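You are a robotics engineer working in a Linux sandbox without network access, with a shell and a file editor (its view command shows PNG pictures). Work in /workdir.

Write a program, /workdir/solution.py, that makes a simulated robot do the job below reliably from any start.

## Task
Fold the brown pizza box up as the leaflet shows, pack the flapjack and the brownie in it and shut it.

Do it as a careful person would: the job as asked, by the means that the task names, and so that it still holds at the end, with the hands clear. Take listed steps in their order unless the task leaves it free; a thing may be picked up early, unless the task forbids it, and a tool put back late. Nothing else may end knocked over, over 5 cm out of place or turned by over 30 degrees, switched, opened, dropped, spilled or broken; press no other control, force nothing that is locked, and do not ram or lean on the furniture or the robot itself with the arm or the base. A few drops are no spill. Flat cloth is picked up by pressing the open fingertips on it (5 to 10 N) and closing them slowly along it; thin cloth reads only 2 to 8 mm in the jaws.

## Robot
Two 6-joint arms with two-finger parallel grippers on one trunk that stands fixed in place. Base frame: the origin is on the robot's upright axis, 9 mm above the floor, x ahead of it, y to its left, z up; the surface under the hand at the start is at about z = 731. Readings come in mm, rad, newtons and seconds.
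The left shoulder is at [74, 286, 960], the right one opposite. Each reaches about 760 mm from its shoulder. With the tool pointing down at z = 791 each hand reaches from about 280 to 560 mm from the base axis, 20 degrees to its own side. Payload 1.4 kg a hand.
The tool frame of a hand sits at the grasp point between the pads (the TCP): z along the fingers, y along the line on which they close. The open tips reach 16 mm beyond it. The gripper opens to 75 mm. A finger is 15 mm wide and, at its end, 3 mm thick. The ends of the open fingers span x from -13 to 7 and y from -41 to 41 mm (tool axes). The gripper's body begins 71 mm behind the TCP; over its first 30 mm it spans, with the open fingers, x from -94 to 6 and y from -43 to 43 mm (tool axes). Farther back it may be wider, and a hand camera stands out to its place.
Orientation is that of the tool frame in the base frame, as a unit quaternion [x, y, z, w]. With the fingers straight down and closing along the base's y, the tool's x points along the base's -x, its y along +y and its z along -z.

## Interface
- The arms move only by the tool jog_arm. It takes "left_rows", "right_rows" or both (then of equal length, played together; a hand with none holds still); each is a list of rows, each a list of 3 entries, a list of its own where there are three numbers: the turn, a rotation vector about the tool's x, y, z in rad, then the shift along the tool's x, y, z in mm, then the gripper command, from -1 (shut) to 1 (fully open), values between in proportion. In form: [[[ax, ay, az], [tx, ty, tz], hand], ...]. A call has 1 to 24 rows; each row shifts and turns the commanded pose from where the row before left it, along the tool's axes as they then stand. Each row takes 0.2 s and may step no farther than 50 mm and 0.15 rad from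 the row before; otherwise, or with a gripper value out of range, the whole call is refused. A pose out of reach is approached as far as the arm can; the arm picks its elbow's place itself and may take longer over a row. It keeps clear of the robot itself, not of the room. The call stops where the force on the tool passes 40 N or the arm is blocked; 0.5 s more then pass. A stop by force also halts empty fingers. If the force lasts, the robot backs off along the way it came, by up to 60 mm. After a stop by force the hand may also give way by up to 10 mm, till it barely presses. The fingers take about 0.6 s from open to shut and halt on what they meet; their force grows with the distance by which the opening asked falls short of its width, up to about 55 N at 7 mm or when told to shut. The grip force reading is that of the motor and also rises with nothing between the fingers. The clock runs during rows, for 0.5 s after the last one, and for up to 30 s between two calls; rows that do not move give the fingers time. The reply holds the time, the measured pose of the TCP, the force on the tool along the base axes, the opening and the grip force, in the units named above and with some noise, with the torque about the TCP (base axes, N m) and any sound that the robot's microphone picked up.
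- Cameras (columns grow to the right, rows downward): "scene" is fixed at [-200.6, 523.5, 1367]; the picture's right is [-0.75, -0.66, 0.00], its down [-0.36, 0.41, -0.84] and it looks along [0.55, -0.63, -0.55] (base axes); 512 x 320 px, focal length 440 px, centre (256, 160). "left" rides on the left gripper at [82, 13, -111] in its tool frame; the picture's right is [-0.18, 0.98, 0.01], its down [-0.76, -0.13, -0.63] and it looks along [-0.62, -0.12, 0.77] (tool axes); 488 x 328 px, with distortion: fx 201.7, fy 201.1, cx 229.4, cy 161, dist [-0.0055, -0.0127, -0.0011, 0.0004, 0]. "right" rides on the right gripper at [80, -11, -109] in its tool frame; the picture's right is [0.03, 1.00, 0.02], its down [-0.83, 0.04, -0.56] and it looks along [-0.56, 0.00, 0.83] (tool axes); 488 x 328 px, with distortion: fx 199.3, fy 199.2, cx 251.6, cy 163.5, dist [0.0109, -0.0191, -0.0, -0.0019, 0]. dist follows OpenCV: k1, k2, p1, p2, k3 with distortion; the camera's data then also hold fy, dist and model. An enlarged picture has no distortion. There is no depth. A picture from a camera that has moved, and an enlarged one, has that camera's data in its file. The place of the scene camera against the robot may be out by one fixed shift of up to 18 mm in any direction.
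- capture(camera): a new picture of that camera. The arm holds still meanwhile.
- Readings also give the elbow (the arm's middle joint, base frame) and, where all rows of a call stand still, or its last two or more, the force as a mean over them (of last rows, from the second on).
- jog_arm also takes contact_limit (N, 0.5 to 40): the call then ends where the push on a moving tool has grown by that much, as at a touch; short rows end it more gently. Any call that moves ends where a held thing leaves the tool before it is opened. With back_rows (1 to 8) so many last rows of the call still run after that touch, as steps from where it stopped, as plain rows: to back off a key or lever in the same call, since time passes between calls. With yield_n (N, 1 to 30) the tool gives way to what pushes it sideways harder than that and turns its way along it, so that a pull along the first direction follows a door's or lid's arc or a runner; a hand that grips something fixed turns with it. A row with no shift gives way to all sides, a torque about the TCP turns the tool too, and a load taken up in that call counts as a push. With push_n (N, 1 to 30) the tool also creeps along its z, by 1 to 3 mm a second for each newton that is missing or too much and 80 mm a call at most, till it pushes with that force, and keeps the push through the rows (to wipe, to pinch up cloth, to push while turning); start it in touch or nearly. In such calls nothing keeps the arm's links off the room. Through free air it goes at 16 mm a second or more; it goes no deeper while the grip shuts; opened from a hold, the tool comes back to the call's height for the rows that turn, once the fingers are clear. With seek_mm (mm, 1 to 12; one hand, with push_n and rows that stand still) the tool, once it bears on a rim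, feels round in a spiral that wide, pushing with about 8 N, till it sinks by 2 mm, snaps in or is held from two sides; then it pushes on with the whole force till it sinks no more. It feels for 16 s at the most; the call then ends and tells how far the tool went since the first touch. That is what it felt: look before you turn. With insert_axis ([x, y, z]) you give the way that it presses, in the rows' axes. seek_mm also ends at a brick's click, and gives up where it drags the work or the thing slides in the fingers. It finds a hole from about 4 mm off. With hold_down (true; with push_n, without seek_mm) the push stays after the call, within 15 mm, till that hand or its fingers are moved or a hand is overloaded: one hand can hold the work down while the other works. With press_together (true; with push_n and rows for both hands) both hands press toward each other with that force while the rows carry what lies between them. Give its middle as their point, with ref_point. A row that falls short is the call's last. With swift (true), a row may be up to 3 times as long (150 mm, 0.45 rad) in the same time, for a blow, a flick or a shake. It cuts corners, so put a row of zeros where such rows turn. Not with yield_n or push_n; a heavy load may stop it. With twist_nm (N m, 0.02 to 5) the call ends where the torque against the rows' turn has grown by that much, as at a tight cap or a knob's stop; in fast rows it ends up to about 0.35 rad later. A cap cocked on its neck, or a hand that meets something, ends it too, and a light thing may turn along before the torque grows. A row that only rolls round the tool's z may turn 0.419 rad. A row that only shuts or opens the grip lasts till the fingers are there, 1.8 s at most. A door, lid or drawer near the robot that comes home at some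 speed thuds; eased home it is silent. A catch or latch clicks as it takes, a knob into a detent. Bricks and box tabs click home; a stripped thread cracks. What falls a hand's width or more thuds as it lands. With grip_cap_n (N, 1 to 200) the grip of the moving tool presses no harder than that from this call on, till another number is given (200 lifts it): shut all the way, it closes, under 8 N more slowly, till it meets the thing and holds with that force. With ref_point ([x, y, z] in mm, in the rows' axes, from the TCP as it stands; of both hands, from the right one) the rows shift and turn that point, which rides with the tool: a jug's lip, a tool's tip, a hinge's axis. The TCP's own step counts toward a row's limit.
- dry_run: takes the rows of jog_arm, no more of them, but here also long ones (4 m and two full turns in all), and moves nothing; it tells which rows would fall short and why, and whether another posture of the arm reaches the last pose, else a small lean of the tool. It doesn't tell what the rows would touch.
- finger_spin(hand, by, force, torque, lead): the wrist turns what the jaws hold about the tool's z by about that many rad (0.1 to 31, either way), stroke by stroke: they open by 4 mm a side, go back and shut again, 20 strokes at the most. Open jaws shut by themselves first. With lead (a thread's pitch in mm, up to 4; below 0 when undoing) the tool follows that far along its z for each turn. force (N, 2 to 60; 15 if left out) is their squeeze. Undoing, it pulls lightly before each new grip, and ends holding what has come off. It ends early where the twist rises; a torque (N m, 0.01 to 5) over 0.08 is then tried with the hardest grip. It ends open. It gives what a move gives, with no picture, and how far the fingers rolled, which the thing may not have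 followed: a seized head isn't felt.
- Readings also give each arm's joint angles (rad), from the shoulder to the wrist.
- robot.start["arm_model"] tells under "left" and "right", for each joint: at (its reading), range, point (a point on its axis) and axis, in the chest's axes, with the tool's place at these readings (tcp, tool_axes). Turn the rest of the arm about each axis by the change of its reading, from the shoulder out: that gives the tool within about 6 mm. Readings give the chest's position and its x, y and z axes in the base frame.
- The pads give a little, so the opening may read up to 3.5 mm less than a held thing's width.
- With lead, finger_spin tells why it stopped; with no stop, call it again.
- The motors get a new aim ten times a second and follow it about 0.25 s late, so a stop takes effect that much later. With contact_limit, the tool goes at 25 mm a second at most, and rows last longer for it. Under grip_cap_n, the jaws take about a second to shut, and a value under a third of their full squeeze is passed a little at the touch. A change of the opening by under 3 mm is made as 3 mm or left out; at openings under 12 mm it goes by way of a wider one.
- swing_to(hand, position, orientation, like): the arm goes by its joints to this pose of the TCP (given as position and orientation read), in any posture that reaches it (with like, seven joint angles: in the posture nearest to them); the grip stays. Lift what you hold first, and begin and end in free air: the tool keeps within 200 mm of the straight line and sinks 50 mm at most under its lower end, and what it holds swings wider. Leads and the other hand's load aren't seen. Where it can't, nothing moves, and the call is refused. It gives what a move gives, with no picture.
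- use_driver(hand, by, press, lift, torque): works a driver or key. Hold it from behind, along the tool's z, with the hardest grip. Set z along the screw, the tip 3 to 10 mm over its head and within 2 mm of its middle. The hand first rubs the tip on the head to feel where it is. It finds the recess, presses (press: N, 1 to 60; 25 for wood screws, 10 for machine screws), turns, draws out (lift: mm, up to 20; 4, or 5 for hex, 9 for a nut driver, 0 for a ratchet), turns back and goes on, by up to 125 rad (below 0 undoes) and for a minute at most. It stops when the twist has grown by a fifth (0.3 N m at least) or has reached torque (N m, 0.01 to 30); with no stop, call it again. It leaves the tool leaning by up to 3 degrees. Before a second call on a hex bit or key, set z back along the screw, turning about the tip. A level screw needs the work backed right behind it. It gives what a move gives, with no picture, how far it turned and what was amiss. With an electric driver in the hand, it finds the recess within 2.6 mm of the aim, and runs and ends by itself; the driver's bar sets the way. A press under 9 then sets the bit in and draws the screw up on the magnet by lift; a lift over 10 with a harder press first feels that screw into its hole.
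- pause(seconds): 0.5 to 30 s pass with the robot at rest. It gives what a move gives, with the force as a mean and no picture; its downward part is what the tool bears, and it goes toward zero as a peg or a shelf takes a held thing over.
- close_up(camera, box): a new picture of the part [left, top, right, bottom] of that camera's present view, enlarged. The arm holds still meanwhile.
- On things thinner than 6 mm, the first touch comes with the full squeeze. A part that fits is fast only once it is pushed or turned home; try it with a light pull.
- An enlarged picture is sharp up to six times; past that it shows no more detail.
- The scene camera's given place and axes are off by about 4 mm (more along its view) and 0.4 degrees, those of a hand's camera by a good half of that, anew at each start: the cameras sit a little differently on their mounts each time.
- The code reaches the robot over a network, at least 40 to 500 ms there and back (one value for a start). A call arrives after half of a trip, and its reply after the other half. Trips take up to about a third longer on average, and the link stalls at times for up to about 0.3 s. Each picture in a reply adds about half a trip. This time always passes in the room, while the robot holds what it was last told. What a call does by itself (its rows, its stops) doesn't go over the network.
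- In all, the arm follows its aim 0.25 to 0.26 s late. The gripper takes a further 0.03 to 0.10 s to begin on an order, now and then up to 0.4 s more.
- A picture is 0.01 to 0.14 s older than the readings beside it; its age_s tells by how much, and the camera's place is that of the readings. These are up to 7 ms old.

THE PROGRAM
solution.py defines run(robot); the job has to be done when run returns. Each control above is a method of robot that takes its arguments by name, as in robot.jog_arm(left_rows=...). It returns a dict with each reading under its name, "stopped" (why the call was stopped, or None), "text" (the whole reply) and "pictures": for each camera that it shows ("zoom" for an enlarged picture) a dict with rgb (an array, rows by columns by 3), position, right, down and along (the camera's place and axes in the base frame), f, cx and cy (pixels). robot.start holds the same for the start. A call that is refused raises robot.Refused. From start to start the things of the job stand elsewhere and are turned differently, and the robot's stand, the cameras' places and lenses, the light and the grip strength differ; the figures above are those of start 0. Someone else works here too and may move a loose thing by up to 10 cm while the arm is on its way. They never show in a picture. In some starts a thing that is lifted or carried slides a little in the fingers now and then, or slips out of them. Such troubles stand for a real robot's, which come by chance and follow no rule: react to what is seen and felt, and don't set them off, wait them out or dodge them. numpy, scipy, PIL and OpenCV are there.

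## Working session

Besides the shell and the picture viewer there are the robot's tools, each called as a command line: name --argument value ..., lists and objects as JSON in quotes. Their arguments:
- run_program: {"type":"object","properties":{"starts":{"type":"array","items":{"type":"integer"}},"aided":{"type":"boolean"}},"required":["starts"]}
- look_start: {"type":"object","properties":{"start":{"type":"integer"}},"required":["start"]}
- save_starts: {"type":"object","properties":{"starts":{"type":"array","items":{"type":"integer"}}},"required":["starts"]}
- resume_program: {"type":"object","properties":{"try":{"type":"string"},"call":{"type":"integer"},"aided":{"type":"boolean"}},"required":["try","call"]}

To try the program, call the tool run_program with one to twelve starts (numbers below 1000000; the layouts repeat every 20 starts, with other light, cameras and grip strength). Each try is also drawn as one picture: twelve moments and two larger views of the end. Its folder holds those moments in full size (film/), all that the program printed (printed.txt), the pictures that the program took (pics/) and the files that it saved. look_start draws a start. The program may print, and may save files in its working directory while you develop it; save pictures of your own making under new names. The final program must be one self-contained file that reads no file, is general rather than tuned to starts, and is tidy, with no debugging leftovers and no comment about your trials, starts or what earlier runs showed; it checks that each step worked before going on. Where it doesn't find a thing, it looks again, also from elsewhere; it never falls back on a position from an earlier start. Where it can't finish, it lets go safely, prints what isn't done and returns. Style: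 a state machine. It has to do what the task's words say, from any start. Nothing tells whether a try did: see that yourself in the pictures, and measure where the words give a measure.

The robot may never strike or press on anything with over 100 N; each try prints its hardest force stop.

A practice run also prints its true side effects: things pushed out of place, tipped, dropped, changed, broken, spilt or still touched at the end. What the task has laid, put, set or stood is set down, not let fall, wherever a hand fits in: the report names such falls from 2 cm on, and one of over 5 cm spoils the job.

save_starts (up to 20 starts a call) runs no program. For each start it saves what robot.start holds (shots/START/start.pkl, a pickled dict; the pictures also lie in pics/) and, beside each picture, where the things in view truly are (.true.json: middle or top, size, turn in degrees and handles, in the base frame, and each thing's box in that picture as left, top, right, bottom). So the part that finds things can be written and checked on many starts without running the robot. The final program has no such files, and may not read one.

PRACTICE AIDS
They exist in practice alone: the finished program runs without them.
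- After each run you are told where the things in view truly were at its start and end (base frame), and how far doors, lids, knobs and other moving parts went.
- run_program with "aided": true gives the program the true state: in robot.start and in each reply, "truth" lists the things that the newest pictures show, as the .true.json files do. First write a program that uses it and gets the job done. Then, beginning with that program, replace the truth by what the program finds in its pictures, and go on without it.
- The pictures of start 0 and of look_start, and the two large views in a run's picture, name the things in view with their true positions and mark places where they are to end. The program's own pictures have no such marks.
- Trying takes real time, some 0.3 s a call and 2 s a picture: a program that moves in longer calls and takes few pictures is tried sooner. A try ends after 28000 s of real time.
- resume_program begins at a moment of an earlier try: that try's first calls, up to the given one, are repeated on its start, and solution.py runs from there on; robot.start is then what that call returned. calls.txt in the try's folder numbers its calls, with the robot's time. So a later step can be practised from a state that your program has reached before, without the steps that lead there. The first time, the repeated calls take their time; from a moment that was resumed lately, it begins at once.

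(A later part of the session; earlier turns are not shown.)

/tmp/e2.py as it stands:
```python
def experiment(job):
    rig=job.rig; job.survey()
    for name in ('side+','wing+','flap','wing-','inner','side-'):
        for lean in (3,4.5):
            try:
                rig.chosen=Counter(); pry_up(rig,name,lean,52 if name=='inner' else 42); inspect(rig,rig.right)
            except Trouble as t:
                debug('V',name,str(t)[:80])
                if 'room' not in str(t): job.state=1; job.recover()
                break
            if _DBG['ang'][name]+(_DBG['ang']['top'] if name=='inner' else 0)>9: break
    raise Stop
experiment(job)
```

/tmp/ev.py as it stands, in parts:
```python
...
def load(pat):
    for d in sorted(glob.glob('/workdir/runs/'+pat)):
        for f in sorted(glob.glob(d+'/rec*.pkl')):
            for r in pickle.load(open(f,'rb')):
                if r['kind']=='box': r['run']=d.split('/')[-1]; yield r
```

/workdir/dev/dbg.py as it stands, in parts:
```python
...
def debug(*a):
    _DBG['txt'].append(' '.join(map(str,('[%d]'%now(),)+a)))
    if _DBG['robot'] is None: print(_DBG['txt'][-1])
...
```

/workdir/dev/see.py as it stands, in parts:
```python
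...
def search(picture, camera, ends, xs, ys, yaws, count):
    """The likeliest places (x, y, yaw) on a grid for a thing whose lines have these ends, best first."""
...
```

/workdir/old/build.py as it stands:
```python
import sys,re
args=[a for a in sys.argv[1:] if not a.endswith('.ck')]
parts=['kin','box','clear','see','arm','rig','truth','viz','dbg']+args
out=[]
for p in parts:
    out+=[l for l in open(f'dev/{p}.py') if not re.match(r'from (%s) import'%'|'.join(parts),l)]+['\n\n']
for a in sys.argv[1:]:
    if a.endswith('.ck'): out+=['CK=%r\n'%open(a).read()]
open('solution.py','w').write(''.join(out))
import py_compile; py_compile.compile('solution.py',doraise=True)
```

```bash
cd /workdir && cat dev/look.py; sed -n 1,89p dev/belief.py | grep -n "def \|\"\"\"" 
```

```text
from rig import *  #DEV
from itertools import islice

DOWNWARD = np.diag([1.0, -1.0, -1.0])
SIGHT = np.array([-0.3, 0.0, 0.954])        # from a hand's camera into the free part of its picture
BOARD = 10.0
APEXES = np.array([[5.2, -38.6, 15.0], [5.2, 38.6, 15.0]])


def take_picture(rig, arm):
    return prepare(rig.robot.capture(camera=arm.side)["pictures"][arm.side])


def viewpoints(rig, arm, target, distance, slants=(0, 20)):
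    """Joint angles at which a hand has room and sees a point, the upright ones first."""
    parked = arm_spheres(rig.other(arm), PARKED, FULL_OPEN)
    inward = unit((arm.chain.points[0] - target) * [1, 1, 0])
    for lean, slant, heading in product((0, 20, 40), slants, sorted(range(0, 360, 30), key=lambda h: abs(h - 180))):
        R = (turn(np.radians(lean) * np.cross(UP, inward)) @ turn([0, 0, np.radians(heading)])
             @ turn([0, np.radians(slant), 0]) @ DOWNWARD)
        q = arm.joints_for(frame(R, target - R @ (arm.lens[:3, 3] + distance * SIGHT)))
        if max((R @ SIGHT)[2], R[2, 2]) < -0.72 and arm.chain.margin(q) > 0.15:
            spheres = arm_spheres(arm, q, FULL_OPEN)
            if not rig.cramp(spheres) and sphere_gap(spheres, parked) > 70:
                yield q


def view(rig, arm, q):
    """A picture from these joint angles, with the other arm out of the way."""
    rig.park(rig.other(arm))
    rig.travel(arm, q)
    return take_picture(rig, arm)


def overviews(rig, arm, spots, distance):
    """Pictures from high above some places on the table."""
    for spot in spots:
        q = next(viewpoints(rig, arm, np.array([*spot, TABLE]), distance, (0, -15)), None)
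        if q is not None:
            yield view(rig, arm, q)


def find_box(rig):
    """Searches the whole work place for the box as far as it has been folded."""
    for arm, spots in ((rig.right, [(340, -210), (400, -120), (330, -330)]), (rig.left, [(350, 0)])):
        for picture in overviews(rig, arm, spots, 400):
            camera = arm.pose() @ arm.lens
            known = set(PANELS) - set(carried_by(rig.worked))
            ends = folded(visible_lines(rig.angles, np.array([-100, -60, 380.0]), known), rig.angles)
            places = search(picture, camera, ends[::1 + len(ends) // 100] + TABLE * UP, np.arange(200, 560, 8.0),
                            np.arange(-370, 60, 8.0), np.radians(np.arange(-64, 65, 2.0)), 6)
            rig.box_moved(6, 0.03, places[0])
            rig.box_moved(3, 0.01, max(places, key=lambda at: (rig.measure(arm, picture, at)[0].match - 0.3).sum()))
            if rig.take_in(arm, picture) is not None:
                return
    raise Trouble("the box is not to be seen")


def clarity(rig, eye):
    """How well the angles of the creases that were worked on would show to an eye."""
    lines = visible_lines(rig.angles, eye, carried_by(rig.worked))
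    rays = unit(folded(lines, rig.angles) - eye)
    sideways = unit(np.cross(rays[:, 0], rays[:, 1]))
    moved = [unit(folded(lines, {**rig.angles, name: rig.angles[name] + 1}) - eye) for name in rig.worked]
    slopes = np.einsum("nj,cnkj->cn", sideways, moved)
    return np.linalg.slogdet(np.eye(len(slopes)) + 1e6 * slopes @ slopes.T)[1] / len(slopes)


def close_views(rig, arm):
    """Views of the creases that were worked on, from places that lie well apart across them."""
    frames, names = panel_frames(rig.angles), rig.worked or ["floor"]
    target = 0.8 * np.mean([apply(frames[name], [*np.mean(PANELS[name][3], 0), 0]) for name in names], 0)
    axis = frames[names[0]][:3, :3] @ np.cross([*PANELS[names[0]][2], 0], UP) if rig.worked else UP
    joints = list(viewpoints(rig, arm, apply(rig.box(), target), 250))
    eyes = np.array([apply(inverse(rig.box()) @ arm.corrected(q), arm.lens[:3, 3]) for q in joints])
    merits = [(clarity(rig, eye) if rig.worked else 0) - 0.3 * np.abs(q - arm.q).max() for q, eye in zip(joints, eyes)]
    apart = np.full(len(joints), 220.0 if rig.worked else 100.0)
    for _ in joints[:4]:
        best = np.argmax(merits + 5 * np.log(apart + 1))
        apart = np.minimum(apart, np.linalg.norm(np.cross(eyes - eyes[best], axis), axis=1))
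        picture = view(rig, arm, joints[best])
        camera = rig.take_in(arm, picture)
        if camera is not None:
            yield picture, line_marks(picture), camera


def inspect(rig, arm):
    """Measures where the box now is, and the angles of its creases."""
    rig.box_moved(5, 0.035)
    views = list(islice(close_views(rig, arm), 2))
    if len(views) < 2:
        find_box(rig)
        views = list(islice(close_views(rig, arm), 2))
    if not views:
        raise Trouble("the box's shape is not to be made out")
    rig.angles = find_shape(views, rig.angles, rig.worked)
    shape_report(rig, views)  #DEV
    rig.worked = []


def approach(rig, arm, way):
    """Takes a hand over a waypoint, and makes sure from there that the box still is where it was."""
    was = rig.box()
    rig.hover(arm, way)
    if rig.take_in(arm, take_picture(rig, arm)) is None:
        inspect(rig, arm)
        if np.abs(twist(inverse(was) @ rig.box()) * [0, 0, 150, 1, 1, 0]).max() > 8:
            raise Trouble("the box has been moved")
        rig.hover(arm, way)


def fingertip_picture(rig, arm):
    whole = rig.robot.start["pictures"][arm.side]
    pixels = to_pixels(whole, apply(inverse(arm.lens), APEXES))
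    size = np.array(whole["rgb"].shape[1::-1])
    part = np.r_[np.clip(pixels.min(0) - 22, 0, size - 40), np.clip(pixels.max(0) + 22, 40, size)]
    return rig.robot.close_up(camera=arm.side, box=part.astype(int).tolist())["pictures"]["zoom"]


def find_lens(arm, pictures):
    """The camera's place on the hand, by where enlarged pictures on different grounds show the open fingertips."""
    ys, zs = np.arange(-9, 9, 0.1), np.arange(9, -12, -0.1)
    rays = []
    for tip in APEXES:
        grid = apply(inverse(arm.mount), tip + np.stack(np.broadcast_arrays(0, ys[None], zs[:, None]), -1))
        red = np.max([cv2.remap(p["rgb"][..., 0], to_pixels(p, grid).astype(np.float32), None, cv2.INTER_LINEAR)
                      for p in pictures], 0)
        low, high = np.percentile(red[-30:], 8), np.median(red[:60])
        labels, _ = ndimage.label(red < (low + high) / 2)
        finger = labels == labels[-1, red[-1].argmin()]
        top = finger.any(1).argmax()
        if high < 1.8 * low + 10 or not 5 < top < len(zs) - 30 or finger[top + 12].sum() > 50:
            return None
        rays.append(unit(tip + [0, ys[finger[top + 12]].mean(), zs[top]] - arm.mount[:3, 3]))
    square = [np.eye(3) - np.outer(ray, ray) for ray in rays]
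    lens = np.linalg.solve(sum(square) + 0.02 * np.eye(3),
                           sum(A @ tip for A, tip in zip(square, APEXES)) + 0.02 * arm.mount[:3, 3])
    debug("lens", arm.side, lens - arm.mount[:3, 3])  #DEV
    return lens if np.linalg.norm(lens - arm.mount[:3, 3]) < 9 else None


def calibrate(rig, arm):
    """Learns an arm's errors by looking at the blank, each time from where the hand's pose is least sure."""
    def doubt(q):
        H = rig.predict(arm, q, np.zeros(6), len(rig.places) - 1)[1] * np.c_[[60, 60, 60, 1, 1, 1]]
        return np.trace(H @ rig.covariance @ H.T)

    def views(distance):
        spots = apply(rig.box(), [(0, v, 0) for v in ((70, -50, -190) if arm is rig.right else (150, 50, -60))])
        return [q for spot in spots for q in viewpoints(rig, arm, spot, distance, (-15, 10))]

    def next_view(choice):
        rig.travel(arm, choice.pop(int(np.argmax([doubt(q) for q in choice]))))

    def look():
        if rig.take_in(arm, take_picture(rig, arm)) is None:
            find_box(rig)
            rig.park(rig.other(arm))

    rig.park(rig.other(arm))
    far, tips, lens = views(270), [], None
    while lens is None and len(tips) < 5:
        next_view(far)
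        tips.append(fingertip_picture(rig, arm))
        look()
        lens = find_lens(arm, tips[-2:]) if len(tips) > 1 else None
    if lens is not None:
        for sight in rig.sights:
            if sight[0] is arm:
                sight[4][:] = sight[4] @ frame(origin=arm.lens[:3, 3] - lens)
        arm.lens[:3, 3] = lens
    near = views(215)
    for _ in range(4):
        next_view(near)
        look()


def largest_patch(mask, xs, ys, height, inset=0.0):
    """The block that stands on the table over the largest patch in a top view, if there is a large one."""
    labels, _ = ndimage.label(ndimage.binary_closing(ndimage.binary_opening(mask, iterations=2), iterations=4))
    i, j = np.nonzero(labels == 1 + np.bincount(labels.ravel(), minlength=2)[1:].argmax())
    if len(i) < 500:
        return None
    middle, size, yaw = cv2.minAreaRect(np.c_[xs[i], ys[j]].astype(np.float32))
    return Block(lying(*middle, np.radians(yaw), TABLE), np.r_[np.divide(size, 2) - inset, height])


def find_board(rig):
    """The block that the board fills with the bars on it."""
    xs, ys = np.arange(170, 680, 4.0), np.arange(-120, 480, 4.0)
    for picture in overviews(rig, rig.left, [(370, 160), (460, 200), (300, 250), (400, 60), (420, 330)], 400):
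        red = top_view(picture, redness(picture), rig.left.pose() @ rig.left.lens, frame(origin=(TABLE + BOARD) * UP), xs, ys)
        record(rig, picture, rig.left.pose() @ rig.left.lens, kind='board')  #DEV
        board = largest_patch(red < -0.15, xs, ys, BOARD + BAR[2])
        if board:
            return board
    raise Trouble("the board with the bars is not to be seen")


def find_leaflet(picture, camera):
    """The block behind the leaning leaflet, by the foot and the left edge of its white page."""
    xs, ys, yaws = np.arange(420, 720, 4.0), np.arange(-440, -120, 4.0), np.radians(np.arange(-30, 31, 2.0))
    upward, warm = np.array([0.5, 0, 0.866]), redness(picture, BLUE)
    pairs = ([((-7, -s, 0), 8 * upward - (0, s, 0)) for s in np.linspace(10, 280, 14)]
             + [(s * upward + (0, 6, 0), s * upward - (0, 6, 0)) for s in np.linspace(10, 110, 7)])

    def contrast(yaw, pair):
        off, on = (top_view(picture, warm, camera, frame(origin=apply(lying(0, 0, yaw, TABLE), p)), xs, ys) for p in pair)
        return np.clip(off - on, -0.05, 0.25)

    scores = np.array([np.mean([contrast(yaw, pair) for pair in pairs], 0) for yaw in yaws])
    k, i, j = np.unravel_index(ndimage.gaussian_filter(scores, 0.7).argmax(), scores.shape)
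    debug("leaflet", xs[i], ys[j], round(np.degrees(yaws[k])), scores[k, i, j].round(2))  #DEV
    half = np.array([60, 210, 153])
    pose = lying(xs[i], ys[j], yaws[k], TABLE) @ frame(turn([0, np.pi / 6, 0])) @ frame(origin=half * [1, -1, 1])
    return Block(pose, half) if scores[k, i, j] > 0.09 else None


def find_things(rig):
    """What stands round the box: beyond it the leaflet and the yellow cloth, if they are near, and the board."""
    picture = next(overviews(rig, rig.right, [(560, -260), (500, -260)], 400))
    camera = rig.right.pose() @ rig.right.lens
    record(rig, picture, camera, kind='things')  #DEV
    xs, ys = np.arange(420, 760, 4.0), np.arange(-300, 140, 4.0)
    yellow = top_view(picture, redness(picture, BLUE), camera, frame(origin=(TABLE + 10) * UP), xs, ys)
    table, most = np.percentile(yellow, (45, 97))
    things = {"cloth": largest_patch(yellow > table + max(0.42 * (most - table), 0.15), xs, ys, 45, 14),
              "leaflet": find_leaflet(picture, camera), "board": find_board(rig)}
    return {name: block for name, block in things.items() if block}
9:    """What is known of the box and of the arms' errors; every sight of the box improves both."""
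11:    def __init__(self, start):
17:    def box(self, epoch=-1):
20:    def box_moved(self, by_mm, by_rad, to=None):
21:        """Notes that the box may now be so far from where it was, or from where it was taken to."""
30:    def expect(self, angles):
31:        """Notes that some creases are about to be bent, and where they should come to rest."""
35:    def predict(self, arm, q, strain, epoch):
36:        """Hand pose in the box's axes, and its change (hand axes) with every unknown."""
47:    def adjust(self):
48:        """Fits the arms' errors and the box's places to all sights so far."""
67:    def measure(self, arm, picture, place=None):
68:        """Fits the box to a picture from a hand's camera, starting where it should be or at another place."""
76:    def take_in(self, arm, picture):
77:        """Learns from a picture. If it shows the box, gives the camera's pose in the box's axes."""
```

```bash
cd /workdir && python3 build.py wall=1100 "do=$(cat /tmp/e2.py)"
```

```text
(no output)
```

run_program --starts '[25,49,37,52,21]' --aided true

```text
start 25: the program ran to its end; ended at 728 s after 559 calls; force stops 0; side effects: none; picture: runs/065_start25/film.png
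truly, at the start (base frame, mm): brown pizza box middle [394.0, -174.0, 748.0], turned -169.0 degrees; flapjack middle [276.0, 184.0, 767.0], turned 91.0 degrees; brown pizza box inside top [394.0, -176.0, 750.0], turned -169.0 degrees; brownie middle [376.0, 166.0, 767.0], turned 90.0 degrees; tray bake board middle [326.0, 164.0, 752.0], turned -94.0 degrees; brown pizza box inner wall middle [363.0, -7.0, 748.0], turned to 0.0 degrees (shut 90.0, open 0.0); brown pizza box wall top middle [368.0, -34.0, 748.0], turned to -0.0 degrees (shut 90.0, open 0.0); brown pizza box right side middle [285.0, -195.0, 748.0], turned to 0.0 degrees (shut 90.0, open 0.0); brown pizza box front wall middle [373.0, -61.0, 748.0], turned to -0.0 degrees (shut 90.0, open 0.0); brown pizza box right front ear middle [264.0, -79.0, 748.0], turned to -0.0 degrees (shut 90.0, open 0.0); brown pizza box right back ear middle [306.0, -308.0, 748.0], turned to 0.0 degrees (shut 90.0, open 0.0); brown pizza box left front ear middle [481.0, -39.0, 748.0], turned to -0.0 degrees (shut 90.0, open 0.0); brown pizza box back wall middle [415.0, -288.0, 748.0], turned to -0.0 degrees (shut 90.0, open 0.0); brown pizza box left side middle [503.0, -154.0, 748.0], turned to 0.0 degrees (shut 90.0, open 0.0); brown pizza box left back ear middle [523.0, -267.0, 748.0], turned to 0.0 degrees (shut 90.0, open 0.0); brown pizza box right lid wing middle [337.0, -418.0, 748.0], turned to 0.0 degrees (shut 90.0, open 0.0)
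truly, at the end (base frame, mm): brown pizza box middle [389.0, -167.0, 748.0], turned -169.0 degrees; flapjack middle [276.0, 184.0, 767.0], turned 91.0 degrees; brown pizza box inside top [389.0, -168.0, 750.0], turned -169.0 degrees; brownie middle [376.0, 166.0, 767.0], turned 90.0 degrees; brown pizza box right side middle [280.0, -187.0, 748.0], turned to 0.1 degrees (shut 90.0, open 0.0); brown pizza box right back ear middle [301.0, -300.0, 749.0], turned to 0.1 degrees (shut 90.0, open 0.0); brown pizza box right front ear middle [258.0, -72.0, 748.0], turned to 0.1 degrees (shut 90.0, open 0.0); brown pizza box back wall middle [410.0, -280.0, 748.0], turned to -0.0 degrees (shut 90.0, open 0.0); brown pizza box front wall middle [367.0, -53.0, 748.0], turned to 0.1 degrees (shut 90.0, open 0.0); brown pizza box wall top middle [362.0, -26.0, 748.0], turned to 0.1 degrees (shut 90.0, open 0.0); brown pizza box inner wall middle [357.0, -1.0, 757.0], turned to 20.1 degrees (shut 90.0, open 0.0); brown pizza box left side middle [497.0, -146.0, 748.0], turned to 0.0 degrees (shut 90.0, open 0.0); brown pizza box right lid wing middle [333.0, -411.0, 755.0], turned to 19.1 degrees (shut 90.0, open 0.0); brown pizza box left back ear middle [518.0, -259.0, 748.0], turned to 0.1 degrees (shut 90.0, open 0.0); brown pizza box left front ear middle [475.0, -31.0, 748.0], turned to 0.1 degrees (shut 90.0, open 0.0); brown pizza box lid middle [430.0, -389.0, 748.0], turned to -0.0 degrees (shut 90.0, open 0.0)
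truly, parts that move: brown pizza box inner wall turns from 90 (shut) to 0 (open) degrees: 0 at the start, -0.2 to 20.2 on the way, 20.1 at the end; brown pizza box wall top turns from 90 (shut) to 0 (open) degrees: -0 at the start, -0.1 to 6.9 on the way, 0.1 at the end; brown pizza box right side turns from 90 (shut) to 0 (open) degrees: 0 at the start, 0 to 14.3 on the way, 0.1 at the end; brown pizza box front wall turns from 90 (shut) to 0 (open) degrees: -0 at the start, -0.1 to 0.1 on the way, 0.1 at the end; brown pizza box right front ear turns from 90 (shut) to 0 (open) degrees: -0 at the start, -0 to 0.1 on the way, 0.1 at the end; brown pizza box right back ear turns from 90 (shut) to 0 (open) degrees: 0 at the start, 0 to 0.1 on the way, 0.1 at the end; brown pizza box left front ear turns from 90 (shut) to 0 (open) degrees: -0 at the start, -0 to 0.1 on the way, 0.1 at the end; brown pizza box back wall turns from 90 (shut) to 0 (open) degrees: -0 at the start, -0.1 to -0 on the way, -0 at the end

start 49: the program ran to its end; ended at 627 s after 493 calls; force stops 0; side effects: none; picture: runs/065_start49/film.png
truly, at the start (base frame, mm): brown pizza box middle [367.0, -165.0, 742.0], turned 173.0 degrees; flapjack middle [423.0, 169.0, 761.0], turned 75.0 degrees; brown pizza box inside top [367.0, -167.0, 744.0], turned 173.0 degrees; brownie middle [338.0, 215.0, 761.0], turned -106.0 degrees; brown pizza box right side middle [257.0, -151.0, 742.0], turned to 0.0 degrees (shut 90.0, open 0.0); brown pizza box back wall middle [353.0, -280.0, 742.0], turned to -0.0 degrees (shut 90.0, open 0.0); brown pizza box left side middle [477.0, -179.0, 742.0], turned to 0.0 degrees (shut 90.0, open 0.0); brown pizza box front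 wall middle [382.0, -50.0, 742.0], turned to -0.0 degrees (shut 90.0, open 0.0); brown pizza box right back ear middle [243.0, -265.0, 742.0], turned to 0.0 degrees (shut 90.0, open 0.0); brown pizza box wall top middle [385.0, -23.0, 742.0], turned to -0.0 degrees (shut 90.0, open 0.0); brown pizza box left back ear middle [462.0, -293.0, 742.0], turned to 0.0 degrees (shut 90.0, open 0.0); brown pizza box right front ear middle [272.0, -35.0, 742.0], turned to -0.0 degrees (shut 90.0, open 0.0); brown pizza box left front ear middle [492.0, -62.0, 742.0], turned to -0.0 degrees (shut 90.0, open 0.0); brown pizza box inner wall middle [388.0, 4.0, 742.0], turned to 0.0 degrees (shut 90.0, open 0.0); brown pizza box lid middle [339.0, -389.0, 742.0], turned to 0.0 degrees (shut 90.0, open 0.0); brown pizza box right lid wing middle [239.0, -380.0, 742.0], turned to 0.0 degrees (shut 90.0, open 0.0)
truly, at the end (base frame, mm): brown pizza box middle [365.0, -143.0, 742.0], turned 174.0 degrees; flapjack middle [423.0, 169.0, 761.0], turned 75.0 degrees; brown pizza box inside top [364.0, -145.0, 744.0], turned 174.0 degrees; brownie middle [338.0, 215.0, 761.0], turned -106.0 degrees; brown pizza box right side middle [256.0, -132.0, 750.0], turned to 18.3 degrees (shut 90.0, open 0.0); brown pizza box right back ear middle [244.0, -247.0, 750.0], turned to 0.2 degrees (shut 90.0, open 0.0); brown pizza box back wall middle [353.0, -259.0, 743.0], turned to 0.0 degrees (shut 90.0, open 0.0); brown pizza box right front ear middle [268.0, -15.0, 750.0], turned to 0.1 degrees (shut 90.0, open 0.0); brown pizza box front wall middle [376.0, -28.0, 743.0], turned to 0.0 degrees (shut 90.0, open 0.0); brown pizza box left side middle [475.0, -154.0, 744.0], turned to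 3.3 degrees (shut 90.0, open 0.0); brown pizza box right lid wing middle [242.0, -362.0, 747.0], turned to 13.1 degrees (shut 90.0, open 0.0); brown pizza box wall top middle [379.0, -1.0, 743.0], turned to 0.4 degrees (shut 90.0, open 0.0); brown pizza box lid middle [342.0, -368.0, 743.0], turned to -0.0 degrees (shut 90.0, open 0.0); brown pizza box inner wall middle [382.0, 25.0, 750.0], turned to 18.0 degrees (shut 90.0, open 0.0); brown pizza box left front ear middle [486.0, -38.0, 744.0], turned to -0.0 degrees (shut 90.0, open 0.0); brown pizza box left lid wing middle [442.0, -382.0, 743.0], turned to 0.8 degrees (shut 90.0, open 0.0)
truly, parts that move: brown pizza box right side turns from 90 (shut) to 0 (open) degrees: 0 at the start, 0 to 42.5 on the way, 18.3 at the end; brown pizza box back wall turns from 90 (shut) to 0 (open) degrees: -0 at the start, -0.1 to 0.1 on the way, 0 at the end; brown pizza box left side turns from 90 (shut) to 0 (open) degrees: 0 at the start, 0 to 15.2 on the way, 3.3 at the end; brown pizza box front wall turns from 90 (shut) to 0 (open) degrees: -0 at the start, -0.1 to 0.2 on the way, 0 at the end; brown pizza box right back ear turns from 90 (shut) to 0 (open) degrees: 0 at the start, 0 to 0.3 on the way, 0.2 at the end; brown pizza box wall top turns from 90 (shut) to 0 (open) degrees: -0 at the start, -0 to 9.6 on the way, 0.4 at the end; brown pizza box left back ear turns from 90 (shut) to 0 (open) degrees: 0 at the start, 0 to 0 on the way, -0 at the end; brown pizza box right front ear turns from 90 (shut) to 0 (open) degrees: -0 at the start, -0 to 0.2 on the way, 0.1 at the end

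start 37: the program ran to its end; ended at 658 s after 446 calls; force stops 0; side effects: none; picture: runs/065_start37/film.png
truly, at the start (base frame, mm): brown pizza box middle [380.0, -137.0, 739.0], turned 162.0 degrees; flapjack middle [319.0, 177.0, 757.0], turned 92.0 degrees; brown pizza box inside top [379.0, -138.0, 740.0], turned 162.0 degrees; brownie middle [400.0, 180.0, 757.0], turned -80.0 degrees; brown pizza box back wall middle [344.0, -247.0, 738.0], turned to 0.0 degrees (shut 90.0, open 0.0); brown pizza box right side middle [274.0, -103.0, 739.0], turned to -0.0 degrees (shut 90.0, open 0.0); tray bake board middle [358.0, 192.0, 742.0], turned -106.0 degrees; brown pizza box right back ear middle [239.0, -213.0, 739.0], turned to 0.5 degrees (shut 90.0, open 0.0); brown pizza box left side middle [485.0, -171.0, 739.0], turned to 0.0 degrees (shut 90.0, open 0.0); brown pizza box left back ear middle [449.0, -280.0, 738.0], turned to 0.0 degrees (shut 90.0, open 0.0); brown pizza box front wall middle [415.0, -27.0, 739.0], turned to -0.1 degrees (shut 90.0, open 0.0); brown pizza box right front ear middle [310.0, 9.0, 739.0], turned to -0.0 degrees (shut 90.0, open 0.0); brown pizza box wall top middle [424.0, 0.0, 739.0], turned to -0.0 degrees (shut 90.0, open 0.0); brown pizza box lid middle [310.0, -352.0, 738.0], turned to 0.0 degrees (shut 90.0, open 0.0); brown pizza box left front ear middle [521.0, -59.0, 740.0], turned to 2.2 degrees (shut 90.0, open 0.0); brown pizza box inner wall middle [432.0, 25.0, 739.0], turned to -0.0 degrees (shut 90.0, open 0.0)
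truly, at the end (base frame, mm): brown pizza box middle [383.0, -126.0, 739.0], turned 161.0 degrees; flapjack middle [319.0, 178.0, 757.0], turned 92.0 degrees; brown pizza box inside top [382.0, -127.0, 740.0], turned 161.0 degrees; brownie middle [400.0, 181.0, 757.0], turned -80.0 degrees; brown pizza box right side middle [279.0, -90.0, 747.0], turned to 19.8 degrees (shut 90.0, open 0.0); brown pizza box right back ear middle [242.0, -200.0, 747.0], turned to 0.4 degrees (shut 90.0, open 0.0); brown pizza box back wall middle [345.0, -235.0, 738.0], turned to 0.1 degrees (shut 90.0, open 0.0); brown pizza box right front ear middle [318.0, 21.0, 747.0], turned to -0.0 degrees (shut 90.0, open 0.0); brown pizza box front wall middle [420.0, -16.0, 739.0], turned to 0.2 degrees (shut 90.0, open 0.0); brown pizza box left side middle [487.0, -162.0, 739.0], turned to 0.3 degrees (shut 90.0, open 0.0); brown pizza box wall top middle [429.0, 10.0, 739.0], turned to 0.2 degrees (shut 90.0, open 0.0); brown pizza box left back ear middle [450.0, -271.0, 739.0], turned to 0.2 degrees (shut 90.0, open 0.0); brown pizza box right lid wing middle [213.0, -310.0, 738.0], turned to 0.1 degrees (shut 90.0, open 0.0); brown pizza box lid middle [310.0, -340.0, 738.0], turned to -0.0 degrees (shut 90.0, open 0.0); brown pizza box inner wall middle [437.0, 34.0, 747.0], turned to 19.1 degrees (shut 90.0, open 0.0); brown pizza box left front ear middle [525.0, -50.0, 740.0], turned to 2.0 degrees (shut 90.0, open 0.0)
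truly, parts that move: brown pizza box back wall turns from 90 (shut) to 0 (open) degrees: 0 at the start, -0.1 to 0.1 on the way, 0.1 at the end; brown pizza box right side turns from 90 (shut) to 0 (open) degrees: -0 at the start, -0 to 44.2 on the way, 19.8 at the end; brown pizza box right back ear turns from 90 (shut) to 0 (open) degrees: 0.5 at the start, 0.4 to 0.5 on the way, 0.4 at the end; brown pizza box left side turns from 90 (shut) to 0 (open) degrees: 0 at the start, 0 to 7.9 on the way, 0.3 at the end; brown pizza box left back ear turns from 90 (shut) to 0 (open) degrees: 0 at the start, 0 to 0.2 on the way, 0.2 at the end; brown pizza box front wall turns from 90 (shut) to 0 (open) degrees: -0.1 at the start, -0.1 to 0.2 on the way, 0.2 at the end; brown pizza box right front ear turns from 90 (shut) to 0 (open) degrees: -0 at the start, -0 to 0.1 on the way, -0 at the end; brown pizza box wall top turns from 90 (shut) to 0 (open) degrees: -0 at the start, -0 to 7.3 on the way, 0.2 at the end

start 52: the program ran to its end; ended at 544 s after 411 calls; force stops 0; side effects: none; picture: runs/065_start52/film.png
truly, at the start (base frame, mm): brown pizza box middle [305.0, -173.0, 737.0], turned -164.0 degrees; flapjack middle [314.0, 243.0, 756.0], turned 129.0 degrees; brown pizza box inside top [305.0, -174.0, 738.0], turned -164.0 degrees; brownie middle [237.0, 198.0, 756.0], turned 112.0 degrees; tray bake board middle [274.0, 238.0, 741.0], turned -54.0 degrees; brown pizza box front wall middle [272.0, -62.0, 737.0], turned to -0.0 degrees (shut 90.0, open 0.0); brown pizza box wall top middle [265.0, -35.0, 737.0], turned to -0.0 degrees (shut 90.0, open 0.0); brown pizza box left side middle [411.0, -142.0, 737.0], turned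 to 0.0 degrees (shut 90.0, open 0.0); brown pizza box left front ear middle [378.0, -29.0, 737.0], turned to -0.0 degrees (shut 90.0, open 0.0); brown pizza box inner wall middle [257.0, -9.0, 737.0], turned to 0.0 degrees (shut 90.0, open 0.0); brown pizza box right side middle [199.0, -204.0, 737.0], turned to 0.0 degrees (shut 90.0, open 0.0); brown pizza box right front ear middle [166.0, -91.0, 737.0], turned to -0.0 degrees (shut 90.0, open 0.0); brown pizza box back wall middle [337.0, -284.0, 737.0], turned to -0.0 degrees (shut 90.0, open 0.0); brown pizza box left back ear middle [443.0, -253.0, 737.0], turned to 0.0 degrees (shut 90.0, open 0.0); brown pizza box right back ear middle [231.0, -314.0, 737.0], turned to 0.0 degrees (shut 90.0, open 0.0); brown pizza box lid middle [368.0, -390.0, 737.0], turned to 0.0 degrees (shut 90.0, open 0.0)
truly, at the end (base frame, mm): brown pizza box middle [301.0, -175.0, 737.0], turned -164.0 degrees; flapjack middle [314.0, 243.0, 756.0], turned 129.0 degrees; brown pizza box inside top [301.0, -176.0, 739.0], turned -164.0 degrees; brownie middle [237.0, 198.0, 756.0], turned 112.0 degrees; brown pizza box front wall middle [270.0, -63.0, 737.0], turned to -0.1 degrees (shut 90.0, open 0.0); brown pizza box wall top middle [262.0, -37.0, 737.0], turned to 0.3 degrees (shut 90.0, open 0.0); brown pizza box inner wall middle [255.0, -12.0, 745.0], turned to 20.0 degrees (shut 90.0, open 0.0); brown pizza box right front ear middle [163.0, -91.0, 737.0], turned to 0.0 degrees (shut 90.0, open 0.0); brown pizza box right side middle [194.0, -204.0, 737.0], turned to 0.0 degrees (shut 90.0, open 0.0); brown pizza box left front ear middle [376.0, -32.0, 737.0], turned to 0.0 degrees (shut 90.0, open 0.0); brown pizza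 box left side middle [407.0, -145.0, 737.0], turned to 0.0 degrees (shut 90.0, open 0.0); brown pizza box back wall middle [332.0, -286.0, 737.0], turned to 0.0 degrees (shut 90.0, open 0.0); brown pizza box right back ear middle [225.0, -315.0, 737.0], turned to 0.2 degrees (shut 90.0, open 0.0); brown pizza box left back ear middle [438.0, -256.0, 737.0], turned to 0.1 degrees (shut 90.0, open 0.0); tray bake board middle [274.0, 238.0, 741.0], turned -54.0 degrees; brown pizza box lid middle [361.0, -393.0, 737.0], turned to 0.0 degrees (shut 90.0, open 0.0)
truly, parts that move: brown pizza box front wall turns from 90 (shut) to 0 (open) degrees: -0 at the start, -0.1 to -0 on the way, -0.1 at the end; brown pizza box wall top turns from 90 (shut) to 0 (open) degrees: -0 at the start, -0 to 6.8 on the way, 0.3 at the end; brown pizza box left side turns from 90 (shut) to 0 (open) degrees: 0 at the start, 0 to 8.6 on the way, 0 at the end; brown pizza box left front ear turns from 90 (shut) to 0 (open) degrees: -0 at the start, -0 to -0 on the way, 0 at the end; brown pizza box inner wall turns from 90 (shut) to 0 (open) degrees: 0 at the start, -0.3 to 45 on the way, 20 at the end; brown pizza box right side turns from 90 (shut) to 0 (open) degrees: 0 at the start, 0 to 0 on the way, 0 at the end; brown pizza box right front ear turns from 90 (shut) to 0 (open) degrees: -0 at the start, -0 to -0 on the way, 0 at the end; brown pizza box back wall turns from 90 (shut) to 0 (open) degrees: -0 at the start, -0.1 to -0 on the way, 0 at the end

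start 21: the program ran to its end; ended at 719 s after 476 calls; force stops 0; side effects: none; picture: runs/065_start21/film.png
truly, at the start (base frame, mm): brown pizza box middle [350.0, -151.0, 739.0], turned -157.0 degrees; flapjack middle [328.0, 160.0, 757.0], turned 92.0 degrees; brown pizza box inside top [350.0, -153.0, 740.0], turned -157.0 degrees; brownie middle [411.0, 185.0, 757.0], turned -68.0 degrees; brown pizza box right side middle [248.0, -194.0, 739.0], turned to 0.0 degrees (shut 90.0, open 0.0); brown pizza box front wall middle [304.0, -44.0, 739.0], turned to -0.0 degrees (shut 90.0, open 0.0); brown pizza box right front ear middle [202.0, -86.0, 739.0], turned to -0.0 degrees (shut 90.0, open 0.0); brown pizza box wall top middle [294.0, -19.0, 739.0], turned to -0.0 degrees (shut 90.0, open 0.0); brown pizza box inner wall middle [283.0, 6.0, 739.0], turned to 0.0 degrees (shut 90.0, open 0.0); brown pizza box back wall middle [395.0, -258.0, 739.0], turned to -0.0 degrees (shut 90.0, open 0.0); brown pizza box left side middle [452.0, -108.0, 739.0], turned to 0.0 degrees (shut 90.0, open 0.0); brown pizza box right back ear middle [293.0, -300.0, 739.0], turned to 0.0 degrees (shut 90.0, open 0.0); brown pizza box left front ear middle [405.0, 0.0, 739.0], turned to -0.0 degrees (shut 90.0, open 0.0); brown pizza box left back ear middle [496.0, -214.0, 739.0], turned to 0.0 degrees (shut 90.0, open 0.0); brown pizza box lid middle [438.0, -359.0, 739.0], turned to 0.0 degrees (shut 90.0, open 0.0); brown pizza box right lid wing middle [347.0, -402.0, 739.0], turned to 0.0 degrees (shut 90.0, open 0.0)
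truly, at the end (base frame, mm): brown pizza box middle [343.0, -148.0, 739.0], turned -157.0 degrees; flapjack middle [328.0, 160.0, 757.0], turned 92.0 degrees; brown pizza box inside top [344.0, -149.0, 740.0], turned -157.0 degrees; brownie middle [411.0, 185.0, 757.0], turned -68.0 degrees; brown pizza box right side middle [242.0, -191.0, 746.0], turned to 17.8 degrees (shut 90.0, open 0.0); brown pizza box right back ear middle [288.0, -297.0, 746.0], turned to 0.0 degrees (shut 90.0, open 0.0); brown pizza box right front ear middle [196.0, -83.0, 746.0], turned to 0.0 degrees (shut 90.0, open 0.0); brown pizza box back wall middle [389.0, -254.0, 739.0], turned to -0.0 degrees (shut 90.0, open 0.0); brown pizza box front wall middle [297.0, -41.0, 739.0], turned to 0.0 degrees (shut 90.0, open 0.0); brown pizza box wall top middle [286.0, -16.0, 739.0], turned to 0.4 degrees (shut 90.0, open 0.0); brown pizza box inner wall middle [276.0, 7.0, 747.0], turned to 19.5 degrees (shut 90.0, open 0.0); brown pizza box left side middle [445.0, -104.0, 740.0], turned to 2.9 degrees (shut 90.0, open 0.0); brown pizza box right lid wing middle [342.0, -398.0, 739.0], turned to 0.2 degrees (shut 90.0, open 0.0); brown pizza box left back ear middle [490.0, -209.0, 740.0], turned to 0.0 degrees (shut 90.0, open 0.0); brown pizza box lid middle [433.0, -355.0, 739.0], turned to -0.0 degrees (shut 90.0, open 0.0); brown pizza box left front ear middle [398.0, 4.0, 740.0], turned to 0.0 degrees (shut 90.0, open 0.0)
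truly, parts that move: brown pizza box right side turns from 90 (shut) to 0 (open) degrees: 0 at the start, 0 to 41.3 on the way, 17.8 at the end; brown pizza box front wall turns from 90 (shut) to 0 (open) degrees: -0 at the start, -0.1 to 0.1 on the way, 0 at the end; brown pizza box right front ear turns from 90 (shut) to 0 (open) degrees: -0 at the start, -0 to -0 on the way, 0 at the end; brown pizza box wall top turns from 90 (shut) to 0 (open) degrees: -0 at the start, -0 to 8.1 on the way, 0.4 at the end; brown pizza box inner wall turns from 90 (shut) to 0 (open) degrees: 0 at the start, -0.2 to 43.6 on the way, 19.5 at the end; brown pizza box back wall turns from 90 (shut) to 0 (open) degrees: -0 at the start, -0.1 to 0.1 on the way, -0 at the end; brown pizza box left side turns from 90 (shut) to 0 (open) degrees: 0 at the start, 0 to 15 on the way, 2.9 at the end; brown pizza box right back ear turns from 90 (shut) to 0 (open) degrees: 0 at the start, 0 to 0 on the way, 0 at the end
```

```bash
cd /workdir && cat > /tmp/pr.py <<'E'
import sys,re,glob
for d in sorted(glob.glob('runs/'+sys.argv[1]+'*')):
    print('##',d); o=''
    for l in open(d+'/debug.txt'):
        l=re.sub(r'\s+',' ',l.replace("'",'')).replace('[ ','[')
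        m=re.match(r'\[(\d+)\] (.*)',l); c,t=m[1],m[2]
        if t.startswith('! choose'):
            if o: print(o)
            o=c+' '+re.sub(r'[\[\](),]','',t[9:])
        elif t.startswith(('stood','closed')):
            g=lambda k:re.search(k+r' \[(.*?)\]',t)[1].replace('. ',' ').strip('. ')
            o+=' |e %s F %s'%(g('err'),g('F'))+(' w'+t.split(' w ')[1] if t[0]=='c' else '')
        elif t.startswith('step'):
            p=t.split(); o+=' %s/%.0f/%.0f'%(p[-3],float(p[-2]),float(p[-1]))
        elif t.startswith('pried'): o+=' >'+t.split(' box')[0].split(' tip')[0][5:]
        elif t.startswith('V'): o+=' '+t[:60]
    print(o)
E
python3 /tmp/pr.py 065 | grep -v "no room" | cut -c1-170
```

```text
## runs/065_start21
80 side+ 0 0 1 0 0.0  |e 4.2 -0.9 -1.3 F -1 -1 16 |e 1.4 -1 -3.5 F -3 -1 28 w61.6  0/61/22 9/54/16 15/54/15 3/47/0 > 3
117 side+ 0 0 1 0 0.0  |e 0.8 -1.6 0.4 F -3 -2 19 |e 6 -1.4 -2.6 F -8 -3 28 w59.9  3/57/0 3/54/0 3/50/0 3/50/0 > 3
150 wing+ 0 0 1 0 0.0  |e 0.1 0.1 -1.9 F -7 3 18 |e -0.7 -0.9 -4.2 F -4 -1 28 w53.8  0/52/14 7/48/13 0/42/0 0/38/0 > 0
193 wing+ 0 0 1 0 0.0  |e 4.3 -2.1 -0.6 F -0 -2 17 |e 3.5 -2.8 -3.6 F -4 1 27 w52.9  2/53/22 1/47/0 1/42/0 1/38/0 > 1
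234 flap 0 0 -1 0 0.0  |e 3.3 -1.8 -1.9 F -3 5 18 |e 3.3 -0.5 -3.6 F -0 2 28 w53.6  0/53/22 1/47/0 1/43/0 1/39/0 > 1
275 flap 0 0 -1 0 0.0  |e 3.1 -4.2 -0.6 F -1 3 17 |e 2.6 -3.4 -3.3 F -4 6 29 w53.5  2/53/22 9/46/13 14/45/11 3/40/0 > 3
316 wing- 0 0 -1 0 0.0  |e 0.2 -2.9 -0.2 F 3 1 19 |e -4.2 -1.5 -2.4 F 4 -1 25 w54.0  0/53/22 7/46/3 1/42/0 1/38/0 > 1
353 wing- 0 0 -1 0 0.0  |e -0.5 -3.6 1.5 F 2 -2 21 |e -8 -1.7 -1.9 F 4 -0 25 w51.7  1/51/14 8/50/22 0/43/0 0/39/0 > 0
394 inner 0 10 1 0 2.0  |e 2.6 1 -1.8 F 0 -0 18 |e 2.4 2.1 -3.6 F -5 -4 28 w59.4  0/58/16 0/54/9 0/51/12 0/48/10 > -0 8 43 3 0 0 0
435 side- -25 -30 -1 0 3.9  |e -0.6 -3.5 -0.7 F 0 -1 21 |e -3.4 -2.6 -2.1 F 4 -1 26 w61.6  0/60/15 7/57/16 14/54/14 20/51/12 > 41
## runs/065_start25
83 side+ -25 0 1 0 3.5  |e 1.6 -2.6 -0.9 F -4 -3 20 |e 1.7 -2.9 -3.3 F -7 -1 28 w60.4  0/59/12 9/56/10 0/51/0 0/47/0 > 0
126 side+ -25 0 1 0 3.1  |e 0.8 1.1 1 F 1 1 20 |e 5.8 0.8 -2.5 F -9 -0 28 w59.5  0/57/0 0/53/0 0/53/0 0/47/0 > 0
167 wing+ 25 0 1 0 0.3  |e 2.1 -1.7 -1 F 1 -1 18 |e 0.4 -2.3 -3.8 F -5 1 28 w53.6  0/53/22 7/45/12 13/45/10 0/40/0 > 0
208 wing+ 0 0 1 0 0.6  |e 1.3 -0.8 1.3 F 1 -0 19 |e 5 -0.7 -2.8 F -8 3 27 w51.6  0/49/0 0/45/0 0/42/0 0/38/0 > 0
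251 flap 0 0 -1 0 0.0  |e 0.5 -0.8 -1 F 5 1 20 |e 0.6 -0.5 -3.1 F -0 3 28 w53.7  1/51/13 8/48/10 13/44/7 1/39/0 > 1
286 flap 0 0 -1 0 0.0  |e -1.2 -0.7 0.4 F 2 1 19 |e -1.6 -3.3 -2.8 F -3 5 28 w52.1  2/52/16 9/48/15 15/44/6 2/38/0 > 2
327 wing- 0 0 -1 0 0.0  |e -3.4 -0.2 -0.7 F 4 -0 19 |e -4.3 0.3 -2.4 F 4 -1 23 w53.6  0/53/22 1/45/0 1/42/0 1/38/0 > 1
366 wing- 0 0 -1 0 0.0  |e -2.2 -0.6 1.2 F 3 2 22 |e -7.7 1.2 -1.6 F 4 -1 23 w52.8  2/52/17 9/44/10 15/44/8 22/42/11 > 44
405 inner 0 0 1 0 0.0  |e 1.1 1.2 -1.3 F -0 -2 19 |e 0.9 1.8 -3.4 F 0 -2 28 w59.0  0/59/17 0/52/0 0/48/0 0/44/0 > -0 2 1 0 0 0 0
446 inner 0 0 1 0 0.0  |e 2.6 1.4 0.3 F 1 -2 18 |e 2.4 3.9 -2.7 F -4 -6 27 w58.2  0/57/11 0/54/13 0/49/4 0/49/15 > -0 -0 20 0 0 0 0
487 side- -25 -20 -1 0 1.0  |e -5 -0.2 -0.4 F 2 -1 21 |e -6.4 -0 -1.9 F 4 -1 25 w61.9  0/60/13 8/56/11 14/53/12 0/47/0 > 0
524 side- 0 -30 -1 0 1.4  |e -0.7 -2.2 0.9 F 2 -1 18 |e -6.1 -1.7 -1.2 F 6 -2 23 w60.6  1/60/12 9/57/13 0/50/0 0/47/0 > 0
## runs/065_start37
81 side+ -25 0 -1 0 0.1  |e 1.3 -0.2 -1.9 F -1 1 18 |e -0 0.8 -3.5 F -3 -0 27 w62.2  1/60/14 8/57/13 0/51/0 0/48/0 > 0
116 side+ -25 0 -1 0 0.1  |e 0.1 1.4 0.3 F -4 -0 18 |e 5.6 1.4 -2.7 F -11 -4 28 w60.1  0/57/1 0/54/0 0/51/0 0/47/0 > 0
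157 wing+ 0 0 1 0 0.0  |e 2.9 -2.5 -0.3 F -2 -0 19 |e 0.2 -3.3 -2.1 F -5 -2 29 w53.5  0/52/16 9/48/12 0/42/0 0/38/0 > 0
198 wing+ 0 0 -1 0 0.0  |e 3.7 2.1 1.5 F -1 0 20 |e 8 0.8 -1.6 F -8 -0 28 w51.4  0/48/1 0/45/0 0/42/0 0/38/0 > 0
239 flap 25 0 -1 0 0.2  |e -3 -0.3 -0.8 F -1 4 18 |e -1.9 -0.6 -1.5 F -1 2 26 w53.5  0/53/22 8/46/16 14/45/14 3/39/0 > 3
280 flap 25 0 -1 0 0.2  |e -4.8 0.2 1.4 F -0 4 20 |e -4.4 -3.1 -1 F -2 6 28 w52.3  4/52/17 10/48/14 16/45/10 19/40/4 > 10
321 inner 0 -10 1 0 3.0  |e -1.3 -0.4 -2.9 F 1 -1 16 |e -1.5 -0.5 -5.4 F -1 -5 27 w58.4  0/58/15 0/52/5 0/50/12 0/47/11 > -0 7 43 0 0 3 0
362 side- 0 0 1 0 0.0  |e -3.3 -2.9 -1.6 F 1 1 15 |e -4.2 -4.5 -3.2 F 4 1 26 w61.9  0/61/24 7/54/17 14/54/14 2/47/0 > 2
405 side- 0 0 1 0 0.0  |e -2.8 0.3 -0.1 F 2 1 17 |e -4.3 -3.1 -2.7 F 4 3 26 w60.9  2/60/13 8/57/17 14/52/10 22/51/15 > 44
## runs/065_start49
79 side+ -25 0 -1 0 0.1  |e 2.2 1.7 -1.2 F -1 0 18 |e 0.8 1.8 -3 F -5 -1 29 w62.0  0/62/21 9/54/14 15/54/12 3/47/0 > 3
122 side+ 0 0 -1 0 1.8  |e -2.8 -1 0.4 F -3 1 19 |e 2 -0.9 -2.5 F -12 -3 29 w60.8  3/58/1 3/54/0 3/50/0 3/46/0 > 3
163 wing+ 0 0 1 0 0.0  |e 1.5 -2.4 -0.4 F -2 -1 19 |e -0.6 -3 -2.3 F -5 -1 29 w53.4  0/53/20 1/46/0 1/42/0 1/38/0 > 1
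202 wing+ 0 0 1 0 0.0  |e 0.7 -1.1 2.1 F -1 0 18 |e 4.8 -1.2 -1.5 F -9 0 28 w51.5  1/49/0 1/45/0 1/41/0 1/38/0 > 1
243 flap 0 0 -1 0 0.0  |e 2.7 -2.6 -0.2 F -0 3 17 |e 3.4 -1 -1.2 F -0 1 28 w53.8  1/54/20 8/47/6 15/46/18 0/39/0 > 0
284 flap 0 0 -1 0 0.0  |e 3 -1.4 1.6 F 0 4 20 |e 3 -2.7 -0.7 F -1 5 29 w53.8  5/53/21 14/46/14 21/45/12 22/39/0 > 12
325 wing- 25 30 1 0 6.1  |e -4.5 0.2 0.4 F 2 2 21 |e -6.1 1.8 -1.2 F 3 2 22 w52.6  0/51/12 7/49/19 14/46/17 18/39/14 > 13
370 inner 0 -10 1 0 4.6  |e -2.2 -5 -2.2 F -1 -3 18 |e -2.6 -1.4 -5.1 F -2 -6 28 w58.5  0/57/11 0/53/8 0/52/11 0/46/4 > -0 0 -0 3 0 -0 0
411 inner 0 -10 1 0 2.7  |e -1.1 0.5 -1.4 F -1 -2 16 |e -0.8 2.8 -4.3 F -1 -6 27 w57.7  0/57/14 0/54/8 0/49/2 0/49/16 > -0 10 42 3 0 -0 0
450 side- 25 10 1 0 3.2  |e -1.8 -0.3 -1 F 2 0 20 |e -3.9 0.4 -2.3 F 2 -0 27 w61.6  0/60/15 8/58/16 14/53/9 20/51/14 > 42
## runs/065_start52
89 side+ 0 0 1 0 0.0  |e 1.9 -3.2 0.2 F -5 -1 20 |e 3 -4.3 -1.8 F -8 -1 28 w60.5  0/60/15 9/56/11 0/50/0 0/47/0 > 0
130 side+ 0 0 1 0 1.1  |e 3.8 -1.2 2.1 F -3 -2 20 |e 8.6 -2.1 -1.9 F -10 -0 29 w59.4  0/56/1 0/53/0 0/50/0 0/49/0 > 0
167 wing+ 0 0 1 0 0.0  |e 3.4 -2.7 -0.5 F -4 1 18 |e 1.8 -3.5 -2.1 F -3 2 29 w53.8  0/53/18 7/44/10 13/44/9 0/39/0 > 0
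208 wing+ 0 0 1 0 0.0  |e 3.2 -1.6 1.6 F -2 1 20 |e 5.6 -2.4 -1.5 F -8 2 29 w51.7  1/50/7 8/49/17 0/43/0 0/39/0 > 0
251 flap 0 0 -1 0 0.0  |e 2 -1.5 -1 F -0 4 18 |e 2.1 -1 -1.8 F -1 4 28 w54.2  1/52/14 9/49/14 0/43/0 0/39/0 > 0
294 flap 0 0 -1 0 0.0  |e 1.4 -1.2 0.6 F 2 4 20 |e 1.1 -4.1 -1.8 F -4 7 30 w52.9  1/53/17 8/45/13 14/44/11 3/39/0 > 3
335 wing- -25 0 -1 0 0.1  |e -2.3 1.1 -0.7 F 1 1 22 |e -3.1 1.6 -1.6 F 2 -0 25 w54.5  1/52/16 9/48/16 15/44/12 21/42/13 > 42
378 inner 0 20 1 0 0.7  |e 2.4 1.9 -0.9 F -1 -3 19 |e 3 4.1 -3 F -6 -6 30 w58.9  0/58/14 0/54/12 0/51/11 0/47/10 > -0 7 45 0 0 0 0
```

```bash
cd /workdir && cat > /tmp/c2.py <<'E'
import pickle,sys,glob,numpy as np
from scipy.spatial.transform import Rotation as Ro
np.set_printoptions(precision=1,suppress=True)
d=glob.glob('runs/'+sys.argv[1])[0]; L=pickle.load(open(d+'/log.pkl','rb')); side=sys.argv[4] if len(sys.argv)>4 else 'right'; base=int(sys.argv[5]) if len(sys.argv)>5 else 0
for i in range(int(sys.argv[2]),int(sys.argv[3])+1):
    n,k,r=L[i-base]
    if n!='jog_arm' and n!='pause': continue
    R=Ro.from_quat(r[side+'_orientation']).as_matrix()
    print(i,len(k.get(side+'_rows',[])),np.array(r[side+'_position']),'lean %.1f'%np.degrees(np.arcsin(R[2,1])),'F',np.array(r[side+'_wrist_force']),'T',(np.array(r[side+'_torque'])*100).round(),r[side+'_gripper_width'],r[side+'_gripper_force'])
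E
grep -n "step\|closed" runs/065_start21/debug.txt | head -5 | cut -c1-60; python3 /tmp/c2.py 065_start21 88 104; grep "step\|closed" runs/065_start21/debug.txt | tail -5 | cut -c1-60; python3 /tmp/c2.py 065_start21 446 462
```

```text
20:[95] closed -0 box [12.  3. -0.] tilt 0 tip [105.7  -1.  
21:[97] step 0 0 61.3 22.1
22:[99] step 9 9 54.0 16.1
23:[101] step 15 15 53.8 14.8
24:[103] step 21 3 46.9 0.0
89 2 [ 441.2 -109.8  758.5] lean -3.2 F [-7.7 -3.2  2.4] T [ -3. -11.  -2.] 75.0 0.0
91 2 [ 445.  -108.6  761.5] lean -2.8 F [-6.2 -4.   1.6] T [-3. -8. -7.] 75.0 0.1
93 8 [ 449.7 -108.   753.5] lean -1.7 F [-0.2 -1.4 16.4] T [  9.  -1. -23.] 74.8 0.0
95 9 [ 448.6 -108.5  751.7] lean -2.4 F [-2.5 -1.8 27.5] T [-11.  55.  -8.] 61.6 4.2
97 3 [ 448.5 -108.5  751.9] lean -2.1 F [-3.4 -1.6 25.7] T [-27.  73.  -3.] 61.3 22.1
99 5 [ 446.1 -112.5  755.5] lean 4.8 F [ 1.4  1.1 22.7] T [-33.  63. -10.] 54.0 16.1
101 4 [ 442.8 -114.2  757.8] lean 10.0 F [ 2.1  1.4 22.3] T [-35.  64.  -6.] 53.8 14.8
103 5 [ 439.5 -116.6  758.9] lean 15.5 F [ 3.9  2.9 22.7] T [-28.  45.  -9.] 46.9 0.0
[456] closed -0 box [7. 1. 0.] tilt 0 tip [-107.9  -23.3    
[458] step 0 0 60.3 15.0
[460] step 9 7 57.1 15.9
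[462] step 15 14 53.6 14.2
[464] step 21 20 50.7 12.1
446 2 [ 258.  -219.1  761.9] lean 2.8 F [-0.3 -1.2 -3.3] T [ 4. -6.  1.] 74.8 0.1
448 2 [ 256.6 -219.   762.2] lean 2.3 F [ 1.4 -0.4 -4.7] T [ 3. -4. -2.] 74.8 0.1
450 2 [ 253.4 -219.2  762.7] lean 1.9 F [ 3.5 -1.  -4.4] T [ 8. -2. -9.] 74.8 0.0
452 2 [ 255.6 -218.8  762.6] lean 2.4 F [-0.3 -1.4 -4.7] T [-5.  6.  8.] 74.8 0.1
454 8 [ 256.8 -222.   754.5] lean 1.4 F [ 0.4 -0.9 21.4] T [-8. -7. 28.] 74.6 0.0
456 9 [ 252.6 -223.4  753.4] lean 1.4 F [ 4.   0.8 25.7] T [36. -5. 31.] 61.6 5.9
458 3 [ 252.6 -223.6  753.3] lean 1.3 F [ 1.8  0.7 27. ] T [ 53. -47.  -5.] 60.3 15.0
460 5 [ 255.  -222.7  756. ] lean -4.3 F [-0.3 -2.1 26.2] T [ 65. -82.   4.] 57.1 15.9
462 4 [ 256.6 -221.8  758.7] lean -10.4 F [-3.7 -3.7 28.1] T [  63. -100.  -17.] 53.6 14.2
```

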